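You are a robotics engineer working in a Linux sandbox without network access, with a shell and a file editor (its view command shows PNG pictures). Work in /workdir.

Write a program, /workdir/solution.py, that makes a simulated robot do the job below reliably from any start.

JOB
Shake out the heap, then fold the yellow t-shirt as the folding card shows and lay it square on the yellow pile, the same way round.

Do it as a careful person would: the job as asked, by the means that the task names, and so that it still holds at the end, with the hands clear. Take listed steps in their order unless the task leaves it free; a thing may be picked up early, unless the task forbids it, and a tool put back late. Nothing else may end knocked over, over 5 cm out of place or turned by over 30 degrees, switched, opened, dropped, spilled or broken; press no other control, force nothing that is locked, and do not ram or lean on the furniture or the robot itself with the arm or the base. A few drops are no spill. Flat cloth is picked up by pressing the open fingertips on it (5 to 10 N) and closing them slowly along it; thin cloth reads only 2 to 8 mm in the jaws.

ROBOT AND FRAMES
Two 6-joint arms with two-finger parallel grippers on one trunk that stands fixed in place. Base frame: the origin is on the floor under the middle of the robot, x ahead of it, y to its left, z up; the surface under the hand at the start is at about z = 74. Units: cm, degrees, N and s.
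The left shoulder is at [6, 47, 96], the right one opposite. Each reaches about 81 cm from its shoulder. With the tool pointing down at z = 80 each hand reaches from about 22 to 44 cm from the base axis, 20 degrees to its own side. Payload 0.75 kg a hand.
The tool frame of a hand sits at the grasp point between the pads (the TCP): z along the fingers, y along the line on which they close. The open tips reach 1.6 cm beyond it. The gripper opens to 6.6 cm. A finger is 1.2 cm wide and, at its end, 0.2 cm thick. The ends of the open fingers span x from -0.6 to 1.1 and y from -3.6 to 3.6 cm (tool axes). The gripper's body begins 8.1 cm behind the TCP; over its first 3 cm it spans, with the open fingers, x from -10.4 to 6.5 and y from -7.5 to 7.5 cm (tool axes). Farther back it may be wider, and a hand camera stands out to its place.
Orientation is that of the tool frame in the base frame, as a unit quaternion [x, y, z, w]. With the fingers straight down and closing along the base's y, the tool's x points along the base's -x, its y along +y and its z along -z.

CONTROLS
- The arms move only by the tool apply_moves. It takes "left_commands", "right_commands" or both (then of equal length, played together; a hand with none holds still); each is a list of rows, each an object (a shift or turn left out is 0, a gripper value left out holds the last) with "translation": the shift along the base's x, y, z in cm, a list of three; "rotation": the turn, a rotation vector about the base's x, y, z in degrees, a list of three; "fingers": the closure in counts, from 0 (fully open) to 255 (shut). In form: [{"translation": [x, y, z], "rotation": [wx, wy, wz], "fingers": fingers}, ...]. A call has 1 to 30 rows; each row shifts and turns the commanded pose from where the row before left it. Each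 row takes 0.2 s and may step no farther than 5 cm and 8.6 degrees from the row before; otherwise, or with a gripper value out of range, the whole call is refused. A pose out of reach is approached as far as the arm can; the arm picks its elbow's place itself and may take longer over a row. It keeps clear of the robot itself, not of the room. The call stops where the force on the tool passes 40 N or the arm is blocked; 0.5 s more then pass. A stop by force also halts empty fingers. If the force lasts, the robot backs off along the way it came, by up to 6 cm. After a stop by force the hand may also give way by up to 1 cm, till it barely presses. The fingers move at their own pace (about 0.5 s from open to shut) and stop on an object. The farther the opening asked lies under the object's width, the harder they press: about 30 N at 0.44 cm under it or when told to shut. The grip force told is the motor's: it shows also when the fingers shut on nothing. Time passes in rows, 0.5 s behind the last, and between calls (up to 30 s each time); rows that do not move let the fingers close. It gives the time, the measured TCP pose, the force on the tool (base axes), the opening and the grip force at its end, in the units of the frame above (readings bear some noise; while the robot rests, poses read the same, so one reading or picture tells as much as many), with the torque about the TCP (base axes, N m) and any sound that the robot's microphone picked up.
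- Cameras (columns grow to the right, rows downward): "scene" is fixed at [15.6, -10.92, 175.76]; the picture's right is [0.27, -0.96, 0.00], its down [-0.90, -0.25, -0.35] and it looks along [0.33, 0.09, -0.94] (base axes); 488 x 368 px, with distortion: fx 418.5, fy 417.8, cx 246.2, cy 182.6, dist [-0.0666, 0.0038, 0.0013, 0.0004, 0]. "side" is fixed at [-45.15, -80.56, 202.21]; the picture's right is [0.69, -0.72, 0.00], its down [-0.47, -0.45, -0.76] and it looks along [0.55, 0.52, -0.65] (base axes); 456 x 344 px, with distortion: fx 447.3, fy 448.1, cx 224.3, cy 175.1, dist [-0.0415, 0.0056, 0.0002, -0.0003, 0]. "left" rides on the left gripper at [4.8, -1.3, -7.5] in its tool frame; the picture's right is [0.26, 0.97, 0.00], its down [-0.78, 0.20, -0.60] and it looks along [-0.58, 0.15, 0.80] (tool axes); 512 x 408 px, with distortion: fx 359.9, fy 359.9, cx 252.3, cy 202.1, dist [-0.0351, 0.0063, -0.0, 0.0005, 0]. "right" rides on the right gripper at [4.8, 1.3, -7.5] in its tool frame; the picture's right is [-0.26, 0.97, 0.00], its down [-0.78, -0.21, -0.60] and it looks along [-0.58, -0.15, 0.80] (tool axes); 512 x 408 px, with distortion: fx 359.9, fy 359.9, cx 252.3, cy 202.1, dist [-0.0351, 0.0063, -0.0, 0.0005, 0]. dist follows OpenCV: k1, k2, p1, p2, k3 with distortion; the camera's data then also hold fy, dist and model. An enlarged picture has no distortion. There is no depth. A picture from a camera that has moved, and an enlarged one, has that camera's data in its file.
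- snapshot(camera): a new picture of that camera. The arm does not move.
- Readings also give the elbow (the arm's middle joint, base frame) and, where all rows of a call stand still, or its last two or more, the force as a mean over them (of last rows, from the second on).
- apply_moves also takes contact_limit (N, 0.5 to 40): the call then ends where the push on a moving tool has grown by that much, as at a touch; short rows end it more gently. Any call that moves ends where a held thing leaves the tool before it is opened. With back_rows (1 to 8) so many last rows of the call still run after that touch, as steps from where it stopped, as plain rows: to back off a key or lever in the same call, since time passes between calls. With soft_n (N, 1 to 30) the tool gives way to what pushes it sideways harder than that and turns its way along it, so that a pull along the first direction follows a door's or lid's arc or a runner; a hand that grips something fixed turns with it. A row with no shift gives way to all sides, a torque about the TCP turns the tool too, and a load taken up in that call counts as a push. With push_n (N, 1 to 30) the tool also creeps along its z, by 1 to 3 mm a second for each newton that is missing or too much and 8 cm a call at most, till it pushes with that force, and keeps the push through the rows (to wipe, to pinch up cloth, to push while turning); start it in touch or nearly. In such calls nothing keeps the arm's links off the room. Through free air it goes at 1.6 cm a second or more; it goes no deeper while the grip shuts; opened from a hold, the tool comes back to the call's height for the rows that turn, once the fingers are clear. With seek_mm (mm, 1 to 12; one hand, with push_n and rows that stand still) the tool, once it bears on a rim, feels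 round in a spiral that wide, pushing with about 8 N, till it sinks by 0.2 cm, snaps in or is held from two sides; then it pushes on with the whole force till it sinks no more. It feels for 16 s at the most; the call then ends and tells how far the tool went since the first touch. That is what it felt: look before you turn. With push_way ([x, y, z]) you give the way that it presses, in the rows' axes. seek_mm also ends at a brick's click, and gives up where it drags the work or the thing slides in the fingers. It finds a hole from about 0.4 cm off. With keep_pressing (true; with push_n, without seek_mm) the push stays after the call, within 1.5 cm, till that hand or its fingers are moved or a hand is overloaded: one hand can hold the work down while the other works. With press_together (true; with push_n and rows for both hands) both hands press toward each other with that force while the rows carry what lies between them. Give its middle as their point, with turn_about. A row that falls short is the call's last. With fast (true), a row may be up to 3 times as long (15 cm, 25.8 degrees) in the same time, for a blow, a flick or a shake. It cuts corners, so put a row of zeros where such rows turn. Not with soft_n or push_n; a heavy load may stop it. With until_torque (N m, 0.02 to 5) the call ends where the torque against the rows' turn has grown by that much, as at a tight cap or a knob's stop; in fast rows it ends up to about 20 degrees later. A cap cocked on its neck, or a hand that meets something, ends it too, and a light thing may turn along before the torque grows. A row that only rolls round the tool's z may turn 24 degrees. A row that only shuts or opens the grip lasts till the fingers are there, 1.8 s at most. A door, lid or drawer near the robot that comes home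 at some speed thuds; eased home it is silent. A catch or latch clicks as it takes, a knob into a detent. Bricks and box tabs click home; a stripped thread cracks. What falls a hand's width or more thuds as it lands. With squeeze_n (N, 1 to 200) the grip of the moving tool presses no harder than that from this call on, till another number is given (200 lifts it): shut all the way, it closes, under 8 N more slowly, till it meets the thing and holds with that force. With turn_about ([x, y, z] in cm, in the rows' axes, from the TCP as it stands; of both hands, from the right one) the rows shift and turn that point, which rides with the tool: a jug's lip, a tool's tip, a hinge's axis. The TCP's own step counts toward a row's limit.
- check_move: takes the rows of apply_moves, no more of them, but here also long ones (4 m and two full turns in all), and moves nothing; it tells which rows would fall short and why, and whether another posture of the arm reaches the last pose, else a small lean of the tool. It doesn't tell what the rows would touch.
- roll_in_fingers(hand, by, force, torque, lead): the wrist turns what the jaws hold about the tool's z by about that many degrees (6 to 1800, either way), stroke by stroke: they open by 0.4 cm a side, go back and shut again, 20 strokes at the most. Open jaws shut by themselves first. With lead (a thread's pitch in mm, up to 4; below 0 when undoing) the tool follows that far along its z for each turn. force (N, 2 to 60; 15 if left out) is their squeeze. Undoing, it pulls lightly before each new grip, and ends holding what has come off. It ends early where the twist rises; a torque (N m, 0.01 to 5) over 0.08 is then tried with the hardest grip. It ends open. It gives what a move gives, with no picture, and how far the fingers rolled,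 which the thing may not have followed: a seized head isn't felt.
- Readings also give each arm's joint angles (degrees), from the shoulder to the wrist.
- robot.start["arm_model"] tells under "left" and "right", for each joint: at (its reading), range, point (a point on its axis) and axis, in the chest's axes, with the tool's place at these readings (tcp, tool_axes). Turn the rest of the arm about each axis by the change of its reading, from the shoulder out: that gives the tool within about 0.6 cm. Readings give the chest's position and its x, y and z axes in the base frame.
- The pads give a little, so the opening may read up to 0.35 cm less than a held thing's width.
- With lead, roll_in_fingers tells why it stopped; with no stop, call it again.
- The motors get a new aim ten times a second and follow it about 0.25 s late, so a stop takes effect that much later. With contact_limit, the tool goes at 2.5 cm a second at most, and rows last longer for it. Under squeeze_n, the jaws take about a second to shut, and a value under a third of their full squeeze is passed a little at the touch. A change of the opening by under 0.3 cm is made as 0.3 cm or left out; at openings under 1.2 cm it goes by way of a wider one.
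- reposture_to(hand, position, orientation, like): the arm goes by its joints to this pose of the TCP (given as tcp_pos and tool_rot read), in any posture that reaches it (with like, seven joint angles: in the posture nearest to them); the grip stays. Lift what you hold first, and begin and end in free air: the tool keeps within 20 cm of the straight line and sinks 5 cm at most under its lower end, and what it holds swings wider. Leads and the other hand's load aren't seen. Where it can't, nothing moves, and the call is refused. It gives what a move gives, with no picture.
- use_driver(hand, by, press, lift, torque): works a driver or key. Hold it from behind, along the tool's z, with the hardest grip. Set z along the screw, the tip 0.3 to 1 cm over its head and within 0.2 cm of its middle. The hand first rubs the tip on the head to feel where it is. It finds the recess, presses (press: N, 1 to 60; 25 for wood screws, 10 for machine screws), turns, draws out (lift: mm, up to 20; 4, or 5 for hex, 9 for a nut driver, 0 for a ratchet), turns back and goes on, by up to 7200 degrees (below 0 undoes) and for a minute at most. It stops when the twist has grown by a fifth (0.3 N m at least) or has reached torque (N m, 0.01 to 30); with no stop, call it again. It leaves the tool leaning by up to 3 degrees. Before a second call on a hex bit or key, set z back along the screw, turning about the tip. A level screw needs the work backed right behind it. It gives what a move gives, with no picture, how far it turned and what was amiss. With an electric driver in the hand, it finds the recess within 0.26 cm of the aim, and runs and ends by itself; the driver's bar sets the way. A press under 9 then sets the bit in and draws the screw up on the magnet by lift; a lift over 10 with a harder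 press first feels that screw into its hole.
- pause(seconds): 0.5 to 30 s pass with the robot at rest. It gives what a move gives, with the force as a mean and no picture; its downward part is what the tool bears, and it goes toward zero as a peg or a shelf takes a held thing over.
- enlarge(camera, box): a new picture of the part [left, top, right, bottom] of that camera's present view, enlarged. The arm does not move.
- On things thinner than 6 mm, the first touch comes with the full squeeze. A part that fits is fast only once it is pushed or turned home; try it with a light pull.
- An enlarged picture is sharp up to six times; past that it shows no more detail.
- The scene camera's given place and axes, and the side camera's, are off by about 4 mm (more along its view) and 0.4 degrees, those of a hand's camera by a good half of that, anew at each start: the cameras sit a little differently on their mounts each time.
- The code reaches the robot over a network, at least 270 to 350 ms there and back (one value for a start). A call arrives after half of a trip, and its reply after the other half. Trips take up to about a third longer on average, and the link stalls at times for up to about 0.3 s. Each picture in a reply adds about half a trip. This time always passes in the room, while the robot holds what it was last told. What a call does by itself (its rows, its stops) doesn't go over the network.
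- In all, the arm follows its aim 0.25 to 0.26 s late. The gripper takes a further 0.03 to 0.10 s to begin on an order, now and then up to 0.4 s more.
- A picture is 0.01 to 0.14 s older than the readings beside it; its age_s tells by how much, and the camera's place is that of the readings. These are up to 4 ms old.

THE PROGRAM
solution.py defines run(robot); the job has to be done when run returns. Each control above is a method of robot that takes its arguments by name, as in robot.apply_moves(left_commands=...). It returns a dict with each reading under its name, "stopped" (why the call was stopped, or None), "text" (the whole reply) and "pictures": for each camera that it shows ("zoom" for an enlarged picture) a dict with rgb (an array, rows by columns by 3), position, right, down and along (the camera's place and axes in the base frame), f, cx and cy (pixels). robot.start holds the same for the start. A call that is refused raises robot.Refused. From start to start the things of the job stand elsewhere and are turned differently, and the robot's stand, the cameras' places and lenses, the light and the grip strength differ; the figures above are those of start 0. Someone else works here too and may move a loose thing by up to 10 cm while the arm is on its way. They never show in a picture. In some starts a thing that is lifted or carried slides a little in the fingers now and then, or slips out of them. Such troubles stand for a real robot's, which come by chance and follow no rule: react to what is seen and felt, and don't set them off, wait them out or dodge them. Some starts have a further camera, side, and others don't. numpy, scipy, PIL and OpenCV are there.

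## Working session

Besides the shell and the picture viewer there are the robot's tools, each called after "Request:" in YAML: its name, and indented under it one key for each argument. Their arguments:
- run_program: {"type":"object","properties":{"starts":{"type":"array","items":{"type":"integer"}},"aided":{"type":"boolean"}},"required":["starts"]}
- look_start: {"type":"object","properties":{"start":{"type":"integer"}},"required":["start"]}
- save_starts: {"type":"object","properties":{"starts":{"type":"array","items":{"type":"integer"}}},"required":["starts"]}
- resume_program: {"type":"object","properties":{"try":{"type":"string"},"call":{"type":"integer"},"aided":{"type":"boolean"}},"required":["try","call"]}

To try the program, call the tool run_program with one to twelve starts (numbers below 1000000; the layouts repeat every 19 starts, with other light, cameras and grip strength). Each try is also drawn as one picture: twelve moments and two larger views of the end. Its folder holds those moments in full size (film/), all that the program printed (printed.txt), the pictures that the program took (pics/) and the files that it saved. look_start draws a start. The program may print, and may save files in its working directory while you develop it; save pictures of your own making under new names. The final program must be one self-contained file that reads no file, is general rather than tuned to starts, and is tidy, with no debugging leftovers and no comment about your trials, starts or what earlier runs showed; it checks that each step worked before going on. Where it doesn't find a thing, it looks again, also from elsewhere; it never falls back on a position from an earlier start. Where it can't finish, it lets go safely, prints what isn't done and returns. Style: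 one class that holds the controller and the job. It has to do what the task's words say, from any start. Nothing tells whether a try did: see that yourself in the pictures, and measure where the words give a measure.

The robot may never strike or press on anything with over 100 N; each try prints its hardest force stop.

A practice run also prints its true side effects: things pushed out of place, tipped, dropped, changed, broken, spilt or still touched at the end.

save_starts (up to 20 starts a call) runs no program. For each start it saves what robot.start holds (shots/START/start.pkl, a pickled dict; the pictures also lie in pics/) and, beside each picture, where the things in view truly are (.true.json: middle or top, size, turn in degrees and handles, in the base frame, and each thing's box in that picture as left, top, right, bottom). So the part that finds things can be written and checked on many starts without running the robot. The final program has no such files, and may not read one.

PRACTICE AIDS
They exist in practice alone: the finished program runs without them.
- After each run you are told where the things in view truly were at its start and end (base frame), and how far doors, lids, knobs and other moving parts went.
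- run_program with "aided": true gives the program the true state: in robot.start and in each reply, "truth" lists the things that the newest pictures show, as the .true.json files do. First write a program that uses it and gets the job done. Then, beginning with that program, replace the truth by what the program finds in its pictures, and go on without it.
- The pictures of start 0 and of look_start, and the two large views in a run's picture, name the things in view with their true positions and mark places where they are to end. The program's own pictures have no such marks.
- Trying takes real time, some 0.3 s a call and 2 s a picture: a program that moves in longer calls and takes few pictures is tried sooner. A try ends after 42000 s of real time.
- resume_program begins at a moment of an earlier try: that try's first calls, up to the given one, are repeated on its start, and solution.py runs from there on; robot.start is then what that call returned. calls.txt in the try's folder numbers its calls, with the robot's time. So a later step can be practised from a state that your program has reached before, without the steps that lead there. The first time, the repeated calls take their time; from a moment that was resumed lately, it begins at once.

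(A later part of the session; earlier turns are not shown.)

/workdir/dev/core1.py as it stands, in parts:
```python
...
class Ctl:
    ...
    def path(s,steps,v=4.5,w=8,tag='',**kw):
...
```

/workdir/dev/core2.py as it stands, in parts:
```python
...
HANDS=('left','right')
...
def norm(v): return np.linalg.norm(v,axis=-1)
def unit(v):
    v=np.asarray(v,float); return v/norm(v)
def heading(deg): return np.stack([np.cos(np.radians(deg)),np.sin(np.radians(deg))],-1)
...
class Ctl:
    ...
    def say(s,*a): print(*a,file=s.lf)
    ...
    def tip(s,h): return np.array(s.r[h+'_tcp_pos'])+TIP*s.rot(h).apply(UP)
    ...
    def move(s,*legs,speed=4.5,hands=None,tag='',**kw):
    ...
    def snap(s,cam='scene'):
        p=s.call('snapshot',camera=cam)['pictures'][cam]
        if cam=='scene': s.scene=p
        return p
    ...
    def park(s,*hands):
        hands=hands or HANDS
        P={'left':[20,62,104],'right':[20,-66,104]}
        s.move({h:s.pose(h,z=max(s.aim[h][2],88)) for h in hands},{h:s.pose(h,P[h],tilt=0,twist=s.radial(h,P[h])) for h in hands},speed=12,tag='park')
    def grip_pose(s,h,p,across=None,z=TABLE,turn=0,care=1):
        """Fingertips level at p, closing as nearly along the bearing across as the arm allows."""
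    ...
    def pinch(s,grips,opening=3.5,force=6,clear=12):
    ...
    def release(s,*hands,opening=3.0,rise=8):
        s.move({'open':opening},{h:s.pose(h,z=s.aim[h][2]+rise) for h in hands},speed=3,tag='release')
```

View /workdir/tmp/a.png

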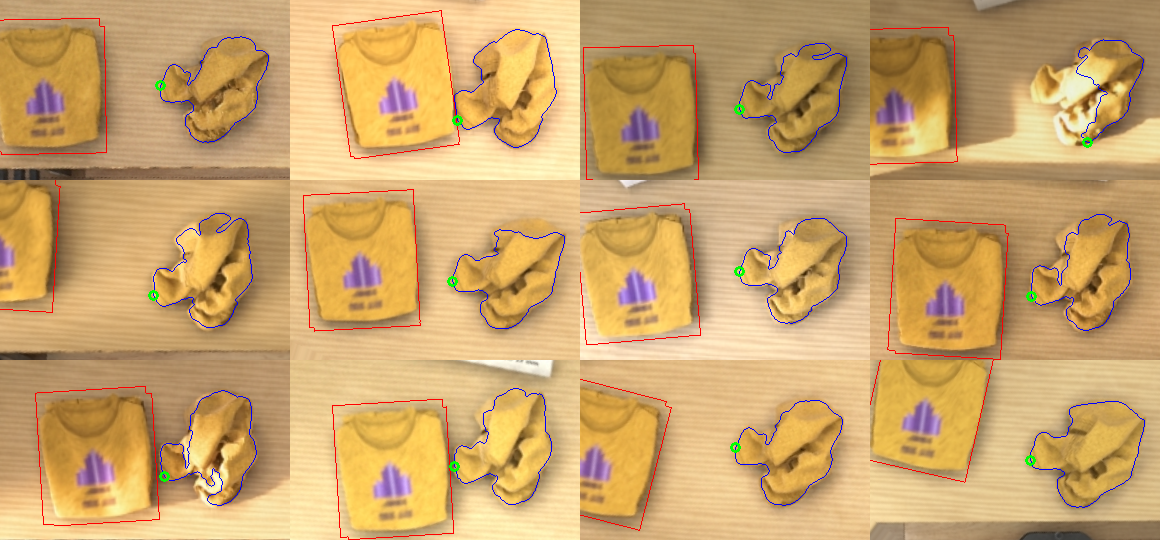

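View /workdir/start0/pics/000_scene.png

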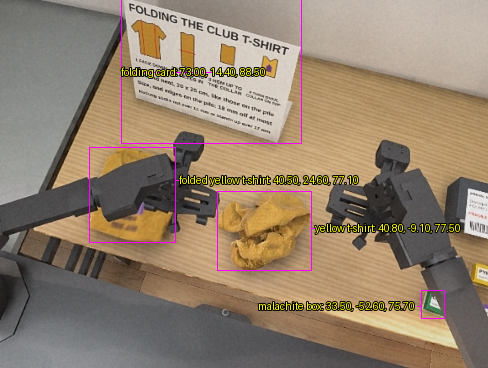

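```bash
cd /workdir; python - <<'E'
import pickle,sys
sys.path.insert(0,'dev')
D=pickle.load(open('tmp/d008.pkl','rb'))
for k,v in D.items(): print(k, v[0]['rgb'].shape, v[1], v[2])
E
cat runs/008_start5/log.txt | cut -c1-220 | tail -90
```

```text
('line', 0) (372, 488, 3) [[37.6, 6.7, 75.9], [44.9, -9.9, 74.2], [37.3, -35.8, 85.4], [35.3, -5.7, 74.4]] {'left': array([ 20.2,  60.9, 104.5]), 'right': array([ 39.3, -41.3,  89.6])}
('line', 1) (372, 488, 3) [[51.2, -5.3, 74.1], [44.9, -2.4, 74.1], [42.7, 10.5, 74.1], [49.2, 3.1, 74.1]] {'left': array([ 19.8,  61.7, 104.1]), 'right': array([ 39.4, -44.9,  89.5])}
('line', 3) (372, 488, 3) [[47.4, -14.6, 74.1], [42.6, -9.4, 74.1], [46.3, 7.6, 74.1], [48.8, -6.4, 74.1]] {'left': array([ 20.1,  61.5, 104.8]), 'right': array([ 40.2, -42.7,  91. ])}
('line', 4) (372, 488, 3) [[35.7, 0.3, 74.2], [42.8, -18.6, 75.2], [41.1, -39.4, 87.5], [45.6, -10.9, 75.8]] {'left': array([ 20.1,  61.7, 104. ]), 'right': array([ 39.8, -40. ,  89.1])}
('line', 5) (372, 488, 3) [[36.5, 1.9, 74.2], [41.2, -14.8, 76.4], [40.3, -35.8, 91.5], [40.4, -8.1, 74.1]] {'left': array([ 20. ,  61.3, 103.9]), 'right': array([ 40. , -36.4,  92.5])}
('line', 9) (372, 488, 3) [[53.8, -1.9, 74.2], [53.7, -12.3, 75.9], [44.9, -49.9, 84.3], [36.7, -8.2, 74.1]] {'left': array([ 19.9,  61.7, 103.8]), 'right': array([ 44.1, -47.3,  89.7])}
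('line', 11) (372, 488, 3) [[37.0, 1.5, 74.5], [37.1, -26.2, 74.6], [40.5, -44.9, 89.7], [39.9, -2.0, 74.9]] {'left': array([ 19.9,  60.8, 104.5]), 'right': array([ 40.1, -44.8,  89.7])}
('line', 12) (372, 488, 3) [[36.2, 4.6, 74.6], [36.0, -14.8, 74.4], [41.0, -27.4, 95.7], [44.5, -3.2, 74.1]] {'left': array([ 20.2,  61.4, 104.2]), 'right': array([ 39.9, -31.5,  97.6])}
('line', 14) (372, 488, 3) [[39.2, -4.5, 74.2], [46.8, -21.5, 76.4], [45.1, -43.7, 87.5], [45.9, -8.6, 74.5]] {'left': array([ 20.2,  61.7, 104.3]), 'right': array([ 43.8, -45.8,  89.5])}
('line', 16) (372, 488, 3) [[42.7, 11.6, 74.3], [42.3, -6.8, 75.9], [40.6, -31.6, 90.4], [41.1, -7.0, 74.3]] {'left': array([ 19.7,  61.7, 104.5]), 'right': array([ 40.4, -35.9,  92.2])}
('line', 17) (372, 488, 3) [[34.5, 2.0, 74.2], [42.8, -11.9, 74.9], [40.8, -39.6, 87.5], [42.1, -3.0, 74.1]] {'left': array([ 19.6,  61.8, 103.9]), 'right': array([ 39.8, -40. ,  89.2])}
('line', 26) (372, 488, 3) [[44.4, 6.0, 74.9], [38.6, -6.0, 77.2], [44.2, -29.4, 97.1], [47.4, 3.0, 74.1]] {'left': array([ 20.2,  61.8, 104.6]), 'right': array([ 44.4, -31. ,  97.3])}
('diag', 0) (372, 488, 3) [[28.1, 8.9, 76.8], [47.1, -8.2, 75.8], [27.9, -34.4, 76.3], [54.1, -13.4, 74.1]] {'left': array([28.2,  8.4, 77.2]), 'right': array([ 19.1, -65.9, 104.2])}
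('diag', 1) (372, 488, 3) [[51.9, -1.2, 74.2], [48.7, 3.6, 74.6], [49.9, 9.8, 76.5], [50.7, 2.9, 75.1]] {'left': array([28. ,  6.1, 76.4]), 'right': array([ 20.1, -65.6, 104.1])}
('diag', 3) (372, 488, 3) [[27.1, 8.1, 77.9], [45.3, -17.5, 77.0], [28.4, -39.8, 75.7], [47.6, -8.3, 74.1]] {'left': array([28.1,  7.7, 78.1]), 'right': array([ 20.1, -65.3, 105.7])}
('diag', 4) (372, 488, 3) [[23.6, 8.7, 77.3], [42.5, -17.9, 75.2], [27.0, -41.0, 75.4], [49.2, -12.0, 74.1]] {'left': array([23.2,  8.1, 77.8]), 'right': array([ 19.9, -65.3, 103.9])}
('diag', 5) (372, 488, 3) [[28.0, 7.8, 76.6], [44.5, -18.3, 76.4], [25.5, -33.5, 76.4], [47.6, -9.0, 74.1]] {'left': array([28.2,  7.8, 76.9]), 'right': array([ 19.9, -65.5, 104.1])}
('diag', 9) (372, 488, 3) [[33.3, 4.3, 74.6], [33.0, -5.8, 78.0], [37.0, -43.9, 76.5], [57.9, -16.9, 74.1]] {'left': array([32.6,  4.1, 76. ]), 'right': array([ 20.3, -65.3, 104.4])}
('diag', 11) (372, 488, 3) [[28.2, 5.6, 76.9], [43.9, -18.0, 74.2], [28.3, -42.5, 75.8], [55.4, -10.9, 74.1]] {'left': array([27.8,  5.8, 77.1]), 'right': array([ 19.9, -65.4, 103.7])}
('diag', 12) (372, 488, 3) [[23.6, 8.3, 77.6], [39.5, -14.0, 74.1], [24.8, -30.3, 77.0], [49.5, -9.4, 74.1]] {'left': array([23.1,  8.3, 77.7]), 'right': array([ 19.8, -65.3, 104.5])}
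('diag', 14) (372, 488, 3) [[31.9, 6.0, 76.5], [52.2, -20.3, 75.0], [34.8, -45.2, 76.5], [58.0, -13.2, 74.1]] {'left': array([32.7,  5.6, 76.1]), 'right': array([ 19.9, -65.5, 103.8])}
('diag', 16) (372, 488, 3) [[28.5, 9.2, 76.3], [50.2, -10.0, 74.8], [32.8, -34.6, 76.5], [45.4, -6.0, 74.1]] {'left': array([28.2,  8.5, 77.5]), 'right': array([ 20.2, -65.3, 104. ])}
('diag', 17) (372, 488, 3) [[23.3, 9.0, 75.9], [33.3, -10.7, 76.4], [25.0, -41.3, 76.3], [51.9, -9.1, 74.1]] {'left': array([23. ,  8. , 77.6]), 'right': array([ 20. , -65.8, 104.3])}
('diag', 26) (372, 488, 3) [[32.7, 8.8, 76.8], [45.8, -14.3, 74.1], [34.5, -31.1, 76.3], [57.6, -6.3, 74.1]] {'left': array([32.9,  8.6, 76.3]), 'right': array([ 20.4, -65.3, 104.1])}
('side', 0) (372, 488, 3) [[28.6, 2.6, 75.1], [43.1, 8.1, 74.2], [70.0, -20.0, 74.6], [24.4, -32.5, 74.9]] {'left': array([28.5,  2. , 75.3]), 'right': array([ 23.6, -32.9,  75.6])}
('side', 1) (372, 488, 3) [[27.8, 0.1, 74.1], [51.1, 0.1, 74.4], [72.0, -29.6, 74.3], [25.8, -35.9, 76.0]] {'left': array([28.1, -1.5, 74. ]), 'right': array([ 25.3, -36. ,  77. ])}
('side', 4) (372, 488, 3) [[28.7, 2.6, 74.4], [52.3, 7.4, 74.2], [70.9, -24.1, 74.3], [26.2, -32.0, 76.4]] {'left': array([28.3,  2.1, 74.8]), 'right': array([ 25.3, -32.7,  77.3])}
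('side', 5) (372, 488, 3) [[27.6, 9.1, 77.3], [47.3, 13.8, 74.2], [65.0, -10.2, 74.9], [24.6, -26.3, 76.2]] {'left': array([28.5,  8.8, 77.5]), 'right': array([ 23.6, -27.2,  77.4])}
('side', 9) (372, 488, 3) [[32.1, -4.5, 74.7], [52.8, 2.3, 74.2], [70.4, -25.7, 74.1], [28.6, -38.6, 77.0]] {'left': array([31. , -4.1, 75.4]), 'right': array([ 27.3, -39.1,  76.2])}
('side', 11) (372, 488, 3) [[28.0, -2.1, 74.8], [57.7, 1.8, 74.2], [69.5, -27.6, 74.8], [25.0, -36.4, 75.3]] {'left': array([27.8, -1.9, 74.8]), 'right': array([ 24.9, -36.4,  76. ])}
('side', 12) (372, 488, 3) [[27.9, 12.4, 75.3], [55.3, 13.8, 74.2], [60.8, -14.8, 74.8], [26.1, -18.1, 78.3]] {'left': array([27.3, 12.5, 75.3]), 'right': array([ 23.2, -20.9,  79.7])}
('side', 14) (372, 488, 3) [[30.5, -2.1, 75.3], [54.9, 4.5, 74.7], [74.5, -29.5, 74.3], [28.8, -36.4, 76.5]] {'left': array([31.3, -2.4, 74.8]), 'right': array([ 28.6, -37.1,  76.9])}
('side', 17) (372, 488, 3) [[29.2, 2.0, 74.8], [51.3, 8.9, 74.2], [68.5, -19.8, 74.1], [25.4, -32.3, 75.0]] {'left': array([27.8,  2. , 75.6]), 'right': array([ 24.4, -32.5,  76.1])}
('side', 26) (372, 488, 3) [[30.3, 13.2, 75.5], [58.8, 13.5, 74.2], [68.3, -21.5, 74.1], [23.8, -20.4, 77.1]] {'left': array([30.5, 13. , 74.9]), 'right': array([ 23.6, -20.8,  77. ])}
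     T [[28.9, 8.4, 74.7], [44.5, -18.4, 76.4], [25.5, -33.4, 76.3], [47.6, -9.0, 74.1]] neck [43.2, -35.3, 74.2] open 0.51 top 79.0
[28] release wall 1267 t 62.4  
     l [ 20.2  61.7 112.3] err [ 0.17 -0.33  0.28] lean 0 clamp 0.0 F [-0.5, -1.0, -1.4] w 3.0 0.0 q [-46 -27   0 101   0 106   0]
     r [ 20.  -65.9 112.3] err [-0.04  0.1   0.31] lean 0 clamp 0.0 F [-1.4, 1.7, -2.8] w 3.0 0.0 q [-54 -22   0  96   1 105  -1]
     T [[28.9, 8.4, 74.7], [44.5, -18.4, 76.4], [25.5, -33.4, 76.3], [47.6, -9.0, 74.1]] neck [43.2, -35.3, 74.2] open 0.51 top 79.0
[29] park wall 1267 t 63.7  
     l [ 20.5  61.8 104.9] err [ 0.52 -0.21  0.94] lean 0 clamp 0.0 F [0.9, 2.1, -0.6] w 3.0 0.0 q [-46 -29   0 116   0  92   1]
     r [ 20.3 -66.3 104.8] err [ 0.3  -0.28  0.78] lean 0 clamp 0.0 F [1.7, -2.1, 0.5] w 3.0 0.0 q [-54 -22   0 112   1  91  -1]
     T [[28.9, 8.4, 74.7], [44.5, -18.4, 76.4], [25.5, -33.4, 76.3], [47.6, -9.0, 74.1]] neck [43.2, -35.3, 74.2] open 0.51 top 79.0
  grips {'right': [26.6, -31.7, 74.0, 0.0, -0.0, -30.8]}
[30] over wall 1275 t 66.1  
     r [ 26.9 -31.6  77. ] err [0.3  0.1  1.17] lean 0 clamp 0.0 F [0.9, 0.7, 0.3] w 3.48 0.0 q [ 37   9   0 141  -1  28  68]
     T [[28.9, 8.4, 74.7], [44.5, -18.4, 76.4], [25.6, -33.7, 75.7], [47.6, -9.0, 74.1]] neck [43.2, -35.3, 74.2] open 0.51 top 79.0
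[31] pinch1 wall 1391 t 69.3  
     r [ 26.7 -31.7  74.4] err [0.5  0.07 0.7 ] lean 0 clamp 0.0 F [-0.6, -0.7, 8.2] w 0.2 20.6 q [ 37  15   0 142  -1  22  68]
     T [[29.0, 8.2, 74.8], [44.2, -18.8, 76.4], [26.2, -33.5, 75.1], [47.6, -9.0, 74.1]] neck [43.2, -35.3, 74.2] open 0.51 top 78.8
[32] lift wall 1481 t 72.5  
     r [ 42.2 -14.2 140.7] err [ 1.2   0.81 -1.27] lean 76 clamp 0.0 F [-0.8, -1.7, -2.2] w 0.16 21.2 q [42  1  0 46 -1 59 70]
     T [[43.4, -7.6, 101.0], [50.8, -16.8, 121.5], [40.5, -12.8, 125.2], [50.9, -12.8, 96.0]] neck [34.4, -15.7, 112.7] open 0.12 top 141.6
!! not S
[33] shake wall 1556 t 75.7  
     r [ 42.  -14.3 141. ] err [ 1.05  0.71 -0.98] lean 76 clamp 0.0 F [1.1, 0.9, 0.8] w 0.16 20.3 q [42  0  0 47  0 58 70]
     T [[41.2, -9.2, 100.9], [49.0, -17.5, 121.3], [39.5, -13.8, 125.5], [50.7, -12.7, 96.2]] neck [34.2, -17.2, 113.0] open 0.12 top 141.7
[34] line wall 1702 t 81.5  
     r [ 40.2 -36.6  92.3] err [ 0.21 -0.08 -0.22] lean 0 clamp 0.0 F [2.9, 1.1, -0.9] w 0.16 20.4 q [ 17   4   0 108   0  68  44]
     T [[36.9, -5.8, 74.3], [49.5, -29.0, 74.4], [36.6, -30.1, 78.5], [49.1, -3.7, 74.1]] neck [36.9, -23.4, 75.0] open 0.28 top 92.7
  look line 35 [[33.9, -32.8, 78.3], [41.8, -37.2, 91.2], [53.5, -8.2, 74.2], [36.7, -5.6, 75.3]]
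  grips {'left': [37.1, -7.6, 74.0, 18.8, -7.0, -20.3]}
[36] over wall 1800 t 85.2  
     l [37.1 -7.2 75.6] err [ 0.05  0.35 -0.21] lean 20 clamp 0.0 F [-2.1, 3.4, 1.1] w 3.52 0.1 q [ 65  60   0  49 -17  58  52]
     T [[36.9, -5.8, 74.3], [49.5, -29.0, 74.5], [36.6, -30.0, 78.4], [49.1, -3.7, 74.1]] neck [36.9, -23.4, 75.0] open 0.28 top 92.6
[37] pinch1 wall 1867 t 87.8  
     l [37.3 -8.1 74.4] err [ 0.3  -0.18 -0.74] lean 20 clamp 0.0 F [-2.6, 4.0, 6.8] w 0.28 31.8 q [ 65  62   0  48 -18  55  53]
     T [[36.5, -8.0, 74.1], [49.5, -29.0, 74.5], [36.5, -30.0, 78.4], [49.1, -3.7, 74.1]] neck [36.9, -23.4, 75.0] open 0.27 top 92.6
[38] raise wall 1967 t 91.3  
     l [ 45.    4.9 122. ] err [-0.97 -3.09 -2.03] lean 50 clamp 0.0 F [2.0, -9.1, 0.3] w 0.28 32.2 q [47 17  0 47  1 68 24]
     r [ 46.6 -40.5 123.1] err [ 0.56  2.46 -0.9 ] lean 23 clamp 0.0 F [0.8, 7.1, 0.4] w 0.2 21.4 q [  8   5   0  48   2 104  34]
     T [[44.5, 5.0, 121.1], [50.5, -22.6, 113.2], [45.8, -42.4, 107.4], [48.0, -10.0, 90.3]] neck [48.7, -32.0, 94.8] open 0.15 top 123.8
!! resync left
[39] shake wall 2038 t 94.5  
     l [ 44.6   5.5 123.3] err [-0.39  0.55  1.33] lean 49 clamp 0.0 F [-2.4, -4.8, -3.9] w 0.28 32.0 q [47 14  0 49  1 66 24]
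     r [ 46.7 -40.5 122.8] err [ 0.66  2.45 -1.2 ] lean 23 clamp 0.0 F [0.5, 8.8, -1.2] w 0.24 21.2 q [  8   6   0  49   2 104  33]
     T [[44.2, 5.5, 122.4], [50.1, -21.9, 114.0], [46.0, -43.1, 107.1], [46.8, -8.1, 91.5]] neck [49.0, -30.6, 95.0] open 0.15 top 124.9
[41] diag wall 2158 t 99.7  
     l [28.6 10.  79.4] err [0.6  1.99 2.44] lean 0 clamp 0.0 F [0.8, -7.6, -0.1] w 0.28 32.1 q [ 60  27   0 102  -4  48  40]
     r [ 28.6 -36.   80.8] err [0.56 0.53 0.79] lean 0 clamp 0.0 F [0.5, 6.9, 1.5] w 0.2 21.4 q [ 26   0   0 142   1  36  52]
     T [[27.8, 10.3, 79.2], [37.7, -18.6, 75.6], [39.0, -41.7, 77.2], [50.7, -5.6, 74.1]] neck [51.2, -27.2, 74.7] open 0.5 top 81.1
[42] release wall 2213 t 102.0  
     r [ 27.7 -36.7  87.7] err [-0.35 -0.23 -0.27] lean 0 clamp 0.0 F [0.0, -0.8, -2.1] w 3.0 0.1 q [ 25 -12   0 137   0  55  53]
     T [[28.1, 11.2, 78.9], [38.7, -9.9, 75.2], [25.3, -24.4, 74.7], [53.0, -3.7, 74.1]] neck [46.8, -25.8, 75.1] open 0.48 top 80.7
[43] park wall 2250 t 103.7  
     r [ 20.  -65.4 103.9] err [ 0.04  0.59 -0.11] lean 0 clamp 0.0 F [-0.4, 0.7, -0.5] w 3.0 0.1 q [-54 -24   0 115   1  89   0]
     T [[28.0, 11.2, 78.9], [38.7, -9.9, 75.2], [25.3, -24.4, 74.7], [53.0, -3.7, 74.1]] neck [46.8, -25.8, 75.1] open 0.48 top 80.7
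  look diag 44 [[27.1, -29.9, 74.3], [44.3, -31.1, 74.2], [53.0, -2.7, 74.5], [27.3, 12.3, 78.2]]
  grips {'right': [51.2, -3.9, 74.0, 2.8, 17.8, 81.1]}
[45] over wall 2332 t 107.5  
     r [51.2 -4.5 75.6] err [-0.01 -0.57 -0.19] lean 18 clamp 0.0 F [-0.1, -1.2, -0.3] w 3.52 0.0 q [ 39  60   0  49  15  60 -48]
     T [[28.0, 11.3, 78.9], [38.7, -9.9, 75.2], [25.3, -24.4, 74.7], [53.0, -3.7, 74.1]] neck [46.8, -25.8, 75.1] open 0.48 top 80.7
[46] pinch1 wall 2534 t 114.1  
     r [51.3 -3.6 74.5] err [ 0.1  -0.28 -0.58] lean 19 clamp 0.0 F [-3.3, -2.9, 6.3] w 0.56 3.6 q [ 39  61   0  49  16  57 -49]
     T [[28.0, 11.4, 78.8], [38.7, -9.9, 75.4], [25.3, -24.4, 74.7], [52.1, -2.9, 74.1]] neck [46.9, -25.7, 75.1] open 0.48 top 80.6
[47] hold wall 2610 t 117.4  
     l [ 49.5  10.3 129.7] err [1.31 1.46 0.67] lean 62 clamp 0.0 F [1.4, -2.2, -0.7] w 0.28 32.0 q [40 12  0 46  0 59 20]
     r [ 52.7 -22.8 136.9] err [ 0.85  1.43 -1.6 ] lean 74 clamp 0.0 F [-0.3, 1.8, -2.4] w 0.36 31.9 q [ 26   7   0  43   3  60 -56]
     T [[49.2, 10.2, 128.7], [46.4, 10.8, 101.1], [48.6, -16.7, 88.4], [54.0, -22.0, 137.4]] neck [53.0, -27.5, 111.1] open 0.13 top 138.2
[48] shake wall 2681 t 120.6  
     l [ 49.8  10.3 129. ] err [ 1.64  1.47 -0.02] lean 62 clamp 0.0 F [0.5, -2.3, -1.2] w 0.24 32.1 q [40 12  0 49  1 57 19]
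     r [ 52.5 -22.8 137.1] err [ 0.67  1.45 -1.42] lean 74 clamp 0.0 F [2.0, 3.2, 0.9] w 0.36 31.8 q [ 27   6   0  44   2  59 -56]
     T [[49.5, 10.2, 128.0], [47.1, 9.9, 100.1], [53.0, -16.0, 88.6], [53.9, -21.9, 137.6]] neck [56.5, -27.5, 111.5] open 0.12 top 138.4
[52] sidelay wall 2830 t 129.5  
     l [28.5  8.8 77.5] err [0.94 2.34 2.31] lean 0 clamp 0.0 F [-0.4, -5.3, 0.4] w 0.28 31.9 q [61 31  0 99 -4 47 41]
     r [ 23.6 -27.2  77.4] err [0.56 0.42 0.94] lean 0 clamp 0.0 F [1.5, 4.5, 1.6] w 0.32 31.9 q [ 47   9   0 140   3  30 -37]
     T [[27.6, 9.1, 77.3], [47.3, 13.8, 74.2], [65.0, -10.2, 74.9], [24.6, -26.3, 76.2]] neck [45.4, -28.8, 74.2] open 0.74 top 79.1
  look side 53 [[23.7, -31.0, 75.4], [50.9, -28.7, 75.2], [47.7, 14.1, 75.2], [26.0, 9.3, 76.9]]
  fit [ 44. -21.] 14.4 [5.3 6.  1.3 8.2]
[55] hold wall 2910 t 133.6  
     l [ 49.6  10.5 129.1] err [1.42 1.72 0.09] lean 62 clamp 0.0 F [-0.6, -2.7, 0.0] w 0.24 32.0 q [40 12  0 49  1 58 19]
     r [ 52.7 -23.1 137.2] err [ 0.81  1.12 -1.27] lean 74 clamp 0.0 F [-0.2, 1.8, -1.5] w 0.32 32.0 q [ 26   6   0  43   3  60 -57]
     T [[49.3, 10.4, 128.1], [48.1, 10.2, 100.1], [58.3, -15.9, 89.5], [54.3, -22.0, 137.7]] neck [57.7, -27.2, 111.4] open 0.13 top 138.4
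[56] shake wall 2969 t 136.9  
     l [ 49.6  10.3 129.1] err [1.44 1.54 0.08] lean 62 clamp 0.0 F [0.8, -1.9, -0.5] w 0.24 32.1 q [40 12  0 48  0 58 19]
     r [ 52.8 -22.9 136.9] err [ 0.9   1.34 -1.6 ] lean 74 clamp 0.0 F [0.2, 1.8, -0.1] w 0.32 32.4 q [ 26   6   0  44   3  59 -56]
     T [[49.3, 10.2, 128.1], [46.8, 10.4, 100.0], [54.2, -15.4, 88.6], [54.4, -21.8, 137.3]] neck [56.2, -27.5, 110.9] open 0.11 top 138.0
[60] sidelay wall 3116 t 145.7  
     l [28.4  8.9 77.6] err [0.93 2.42 2.43] lean 0 clamp 0.0 F [-0.4, -4.4, 0.1] w 0.28 32.0 q [ 61  31   0 100  -4  47  41]
     r [ 23.5 -27.1  77.2] err [0.51 0.51 0.77] lean 0 clamp 0.0 F [2.2, 4.7, 0.1] w 0.32 32.5 q [ 48  10   0 140   3  30 -36]
     T [[27.6, 9.2, 77.4], [48.0, 14.0, 74.2], [65.1, -10.3, 74.9], [24.6, -25.5, 76.7]] neck [45.7, -28.8, 74.2] open 0.74 top 79.2
!! resync left
  look side 61 [[22.5, -29.1, 77.2], [51.5, -28.4, 74.2], [47.9, 14.1, 75.2], [26.0, 9.5, 76.7]]
  fit [ 44.2 -21. ] 14.1 [5.  6.1 1.1 7.9]
```

View /workdir/tmp/line.png

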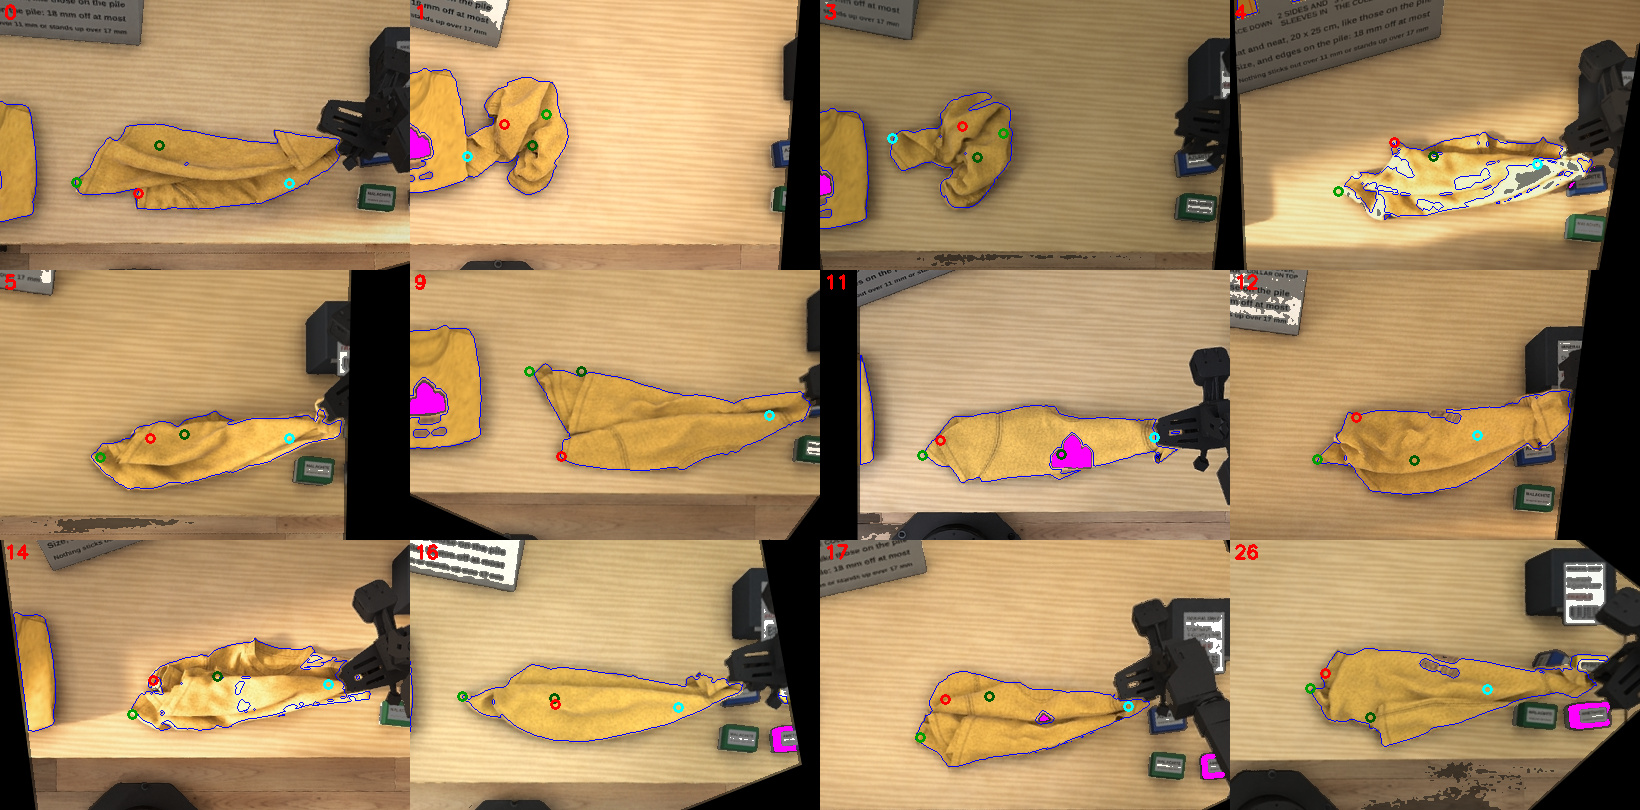

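View /workdir/tmp/diag.png

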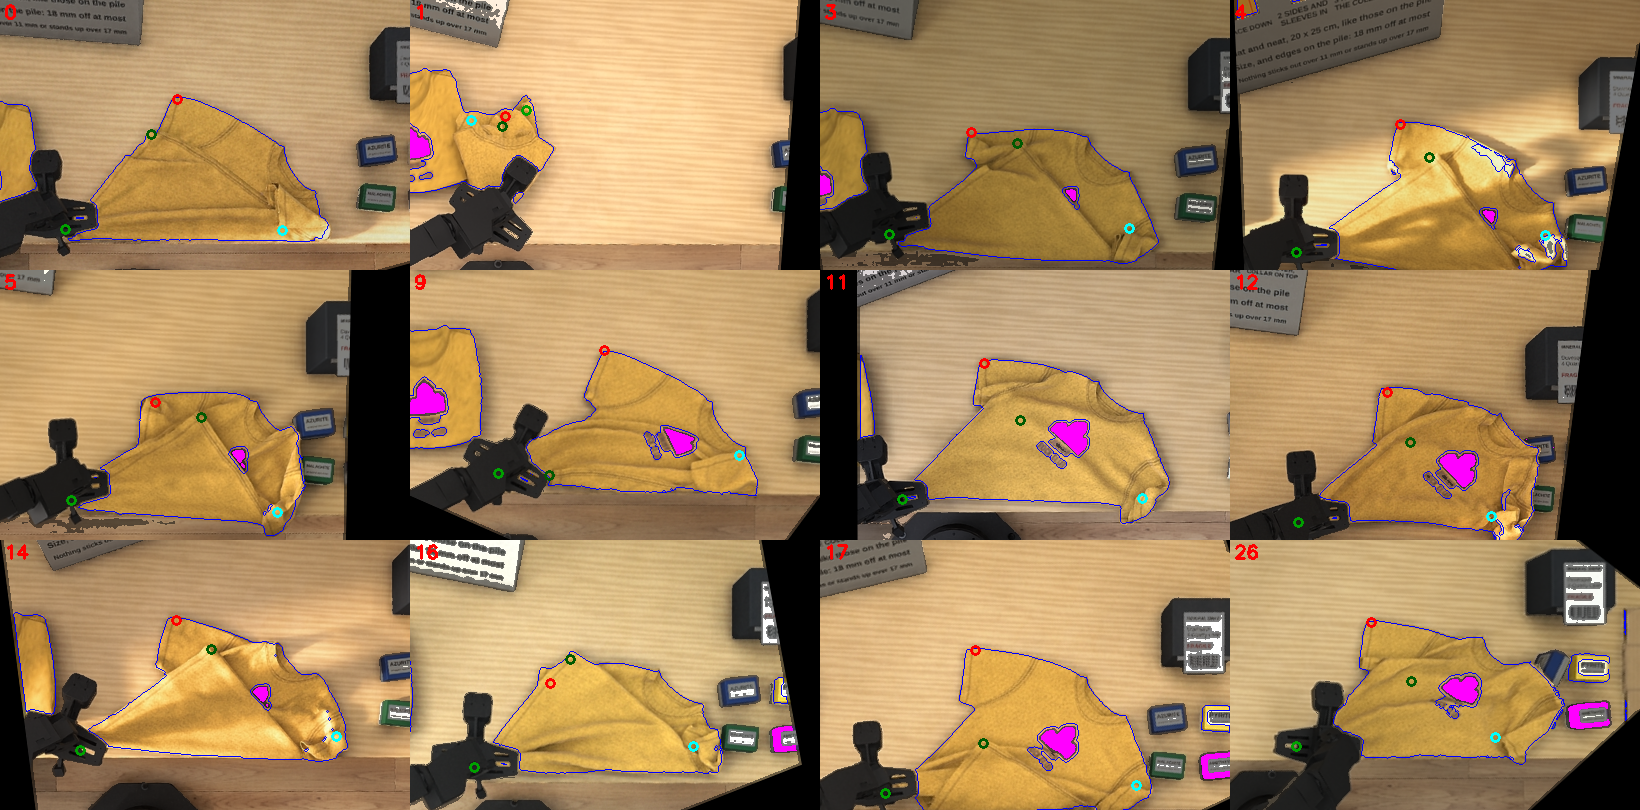

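View /workdir/tmp/side.png

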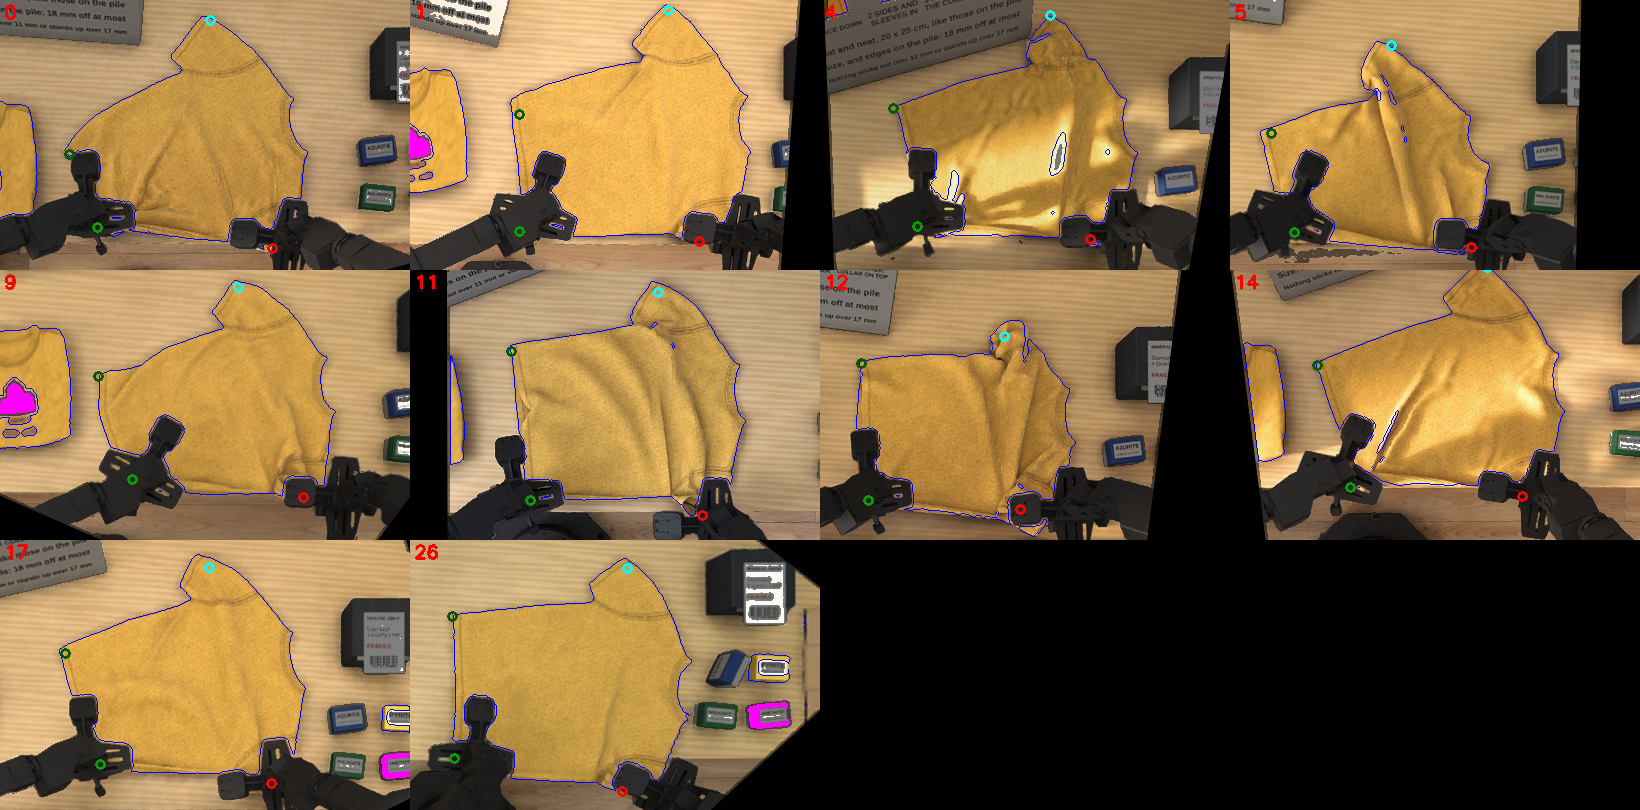

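```bash
cd /workdir; python - <<'E'
import pickle,json,numpy as np
s=pickle.load(open('shots/0/start.pkl','rb'))
print(s['arm_model']['left']['range'], s['arm_model']['right']['range'])
for k in range(19):
    T=json.load(open(f'shots/{k}/pics/000_scene.true.json'))['things']
    for cam in ('side',):
        try: T+=json.load(open(f'shots/{k}/pics/000_{cam}.true.json'))['things']
        except Exception: pass
    d={t['name']:t for t in T[::-1]}
    p=d.get('folded yellow t-shirt'); c=d.get('folding card'); h=d.get('yellow t-shirt')
    print(k,'pile',p and (p['centre'][:2],round(p['yaw']+90)),'heap',h['centre'][:2],'card',c and (c['centre'][:2],c['yaw'],c['size']))
E
cat > dev/e8.py <<'E'
def run(robot):
    s=Ctl(robot); s.park()
    Z=88
    def probe(name,L,R):
        L=np.array(L,float); R=np.array(R,float); u=np.r_[unit(R[:2]-L[:2]),0,0,0,0]
        def hp(h,q):
            q=q.copy(); return q
        s.move({'left':L-5*u+[0,0,8,0,0,0],'right':R+5*u+[0,0,8,0,0,0],'open':3},{'left':L-4*u,'right':R+4*u},speed=10,tag=name+' far')
        keep={h:(s.aim[h].copy(),s.cmd[h].copy()) for h in HANDS}
        rows=s.rows({'left':L+4*u,'right':R-4*u,'rows':16},HANDS,4)
        for h in HANDS: s.aim[h],s.cmd[h]=keep[h]
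        r=robot.check_move(left_commands=rows['left'],right_commands=rows['right'])
        s.say('CHECK',name,'gap0',norm(R[:2]-L[:2])+8,r['text'][:600])
        s.move({'left':L,'right':R},speed=2,tag=name+' near')
        s.say('   gap',norm(s.tip('left')-s.tip('right')).round(1)); s.snap()
        s.move({'left':L-5*u,'right':R+5*u},speed=3)
    def P(x,y,tw,lean,z=Z): return np.r_[x,y,z,lean*heading(tw),tw]
    probe('A1',P(30,4,-90,0),P(47,4,90,35))
    probe('A2',P(30,4,0,25),P(47,4,90,35))
    probe('A3',P(30,4,0,0),P(47,4,90,35))
    probe('A4',P(30,4,-45,25),P(47,4,45,30))
    probe('A5',P(30,4,0,35),P(47,4,20,35))
    probe('B1',P(30,-20,-72,45),P(47,-20,90,20))
    probe('B2',P(30,-20,-20,20),P(47,-20,45,20))
    probe('E1',P(31,28,-90,20),P(31,11,20,20))
    probe('E2',P(31,28,-70,0),P(31,11,0,0))
    probe('E3',P(31,28,-150,0),P(31,11,0,0))
    probe('E4',P(52,28,-90,0,102),P(52,11,0,0,102))
    s.park()
    G={'left':s.grip_pose('left',np.array([58,8.])),'right':s.grip_pose('right',np.array([45,-32.]))}
    s.mode=1; s.pinch(G); s.say(s.r['text']); s.release(*HANDS); s.park()
E
cat dev/core2.py dev/e8.py > solution.py
```

```text
[[-175.0, 175.0], [-104.0, 70.0], [0.0, 0.0], [2.0, 178.0], [-175.0, 175.0], [-105.0, 126.0], [-175.0, 175.0]] [[-175.0, 175.0], [-104.0, 70.0], [0.0, 0.0], [2.0, 178.0], [-175.0, 175.0], [-105.0, 126.0], [-175.0, 175.0]]
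0 pile ([40.5, 24.6], 5) heap [40.8, -9.1] card ([73.0, 14.4], -95.0, [42.0, 13.6, 29.0])
1 pile ([46.7, 21.5], 10) heap [46.6, -0.7] card None
2 pile ([51.0, 27.2], 17) heap [42.2, -2.9] card None
3 pile ([40.7, 22.7], 5) heap [44.9, -8.4] card None
4 pile ([37.4, 36.2], 5) heap [39.3, -1.8] card ([67.6, 3.0], -74.0, [42.0, 13.6, 29.0])
5 pile ([46.2, 42.4], 0) heap [41.0, 1.0] card ([79.0, 29.4], -98.0, [42.0, 13.6, 29.0])
6 pile ([43.3, 25.6], 3) heap [47.6, -6.5] card None
7 pile ([52.7, 39.7], -10) heap [44.1, 7.4] card None
8 pile ([44.0, 32.8], 14) heap [35.3, -5.7] card ([75.4, 21.9], -87.0, [42.0, 13.6, 29.0])
9 pile ([50.2, 18.7], 7) heap [48.5, -10.9] card None
10 pile ([46.0, 30.7], 24) heap [38.4, -1.9] card None
11 pile ([44.8, 21.5], 9) heap [46.3, -10.3] card ([76.3, 7.4], -70.0, [42.0, 13.6, 29.0])
12 pile ([39.4, 39.2], 0) heap [43.2, 12.0] card ([70.9, 28.2], -97.0, [42.0, 13.6, 29.0])
13 pile ([37.8, 33.4], 55) heap [54.0, 15.1] card ([65.2, 48.2], -33.0, [42.0, 13.6, 29.0])
14 pile ([46.1, 20.3], 7) heap [48.4, -2.7] card None
15 pile ([38.8, 27.7], 6) heap [42.9, -1.2] card None
16 pile ([44.1, 31.8], 7) heap [49.2, 9.1] card ([73.7, 20.7], -101.0, [42.0, 13.6, 29.0])
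17 pile ([38.4, 34.9], -10) heap [39.3, -3.4] card ([69.3, 21.8], -77.0, [42.0, 13.6, 29.0])
18 pile ([47.5, 33.4], -22) heap [39.7, 5.2] card None
```

Request:
run_program:
  starts: [0]
  aided: true

```text
start 0: the program ran to its end; ended at 78 s after 61 calls; force stops 0; side effects: none; picture: runs/011_start0/film.png
truly, at the start (base frame, cm): yellow t-shirt middle [40.8, -9.1, 77.5], its own corners (two of the hem, then the upper outer ends) [[42.4, -15.5, 74.1], [38.4, -9.7, 74.1], [43.3, 1.2, 74.1], [45.0, -7.3, 74.1]], the middle of its top edge [43.2, -7.9, 81.6], 17% lying open; folded yellow t-shirt middle [40.5, 24.6, 77.1], turned -85.0 degrees; folded yellow t-shirt middle [41.7, 25.4, 75.0], turned -88.0 degrees; malachite box middle [33.5, -52.6, 75.7], turned -96.0 degrees; azurite box middle [42.7, -52.6, 75.7], turned -83.0 degrees; folding card middle [73.0, 14.4, 88.5], turned -95.0 degrees
truly, at the end (base frame, cm): yellow t-shirt middle [40.8, -9.1, 77.5], its own corners (two of the hem, then the upper outer ends) [[42.4, -15.5, 74.1], [38.4, -9.7, 74.1], [43.3, 1.2, 74.1], [45.0, -7.3, 74.1]], the middle of its top edge [43.2, -7.9, 81.6], 17% lying open; amethyst box middle [33.5, -62.8, 75.7], turned -85.0 degrees; malachite box middle [33.5, -52.6, 75.7], turned -96.0 degrees; brown carton left bottom flap middle [35.0, -78.5, 74.8], turned to 0.0 degrees (shut 90.0, open 0.0); pyrite box middle [42.7, -62.8, 75.7], turned -93.0 degrees; brown carton front bottom flap middle [34.6, -82.0, 74.2], turned to 0.0 degrees (shut 90.0, open 0.0); azurite box middle [42.7, -52.6, 75.7], turned -83.0 degrees; brown carton left wall middle [43.0, -78.5, 74.8], turned to 2.0 degrees (shut 90.0, open 0.0); brown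 carton middle [43.0, -82.0, 74.2], turned -90.0 degrees
truly, parts that move: brown carton left wall turns from 90 (shut) to 0 (open) degrees: 2 at the start, 2 to 2 on the way, 2 at the end; brown carton left bottom flap turns from 90 (shut) to 0 (open) degrees: 0 at the start, 0 to 0 on the way, 0 at the end; brown carton front bottom flap turns from 90 (shut) to 0 (open) degrees: 0 at the start, 0 to 0 on the way, 0 at the end
```

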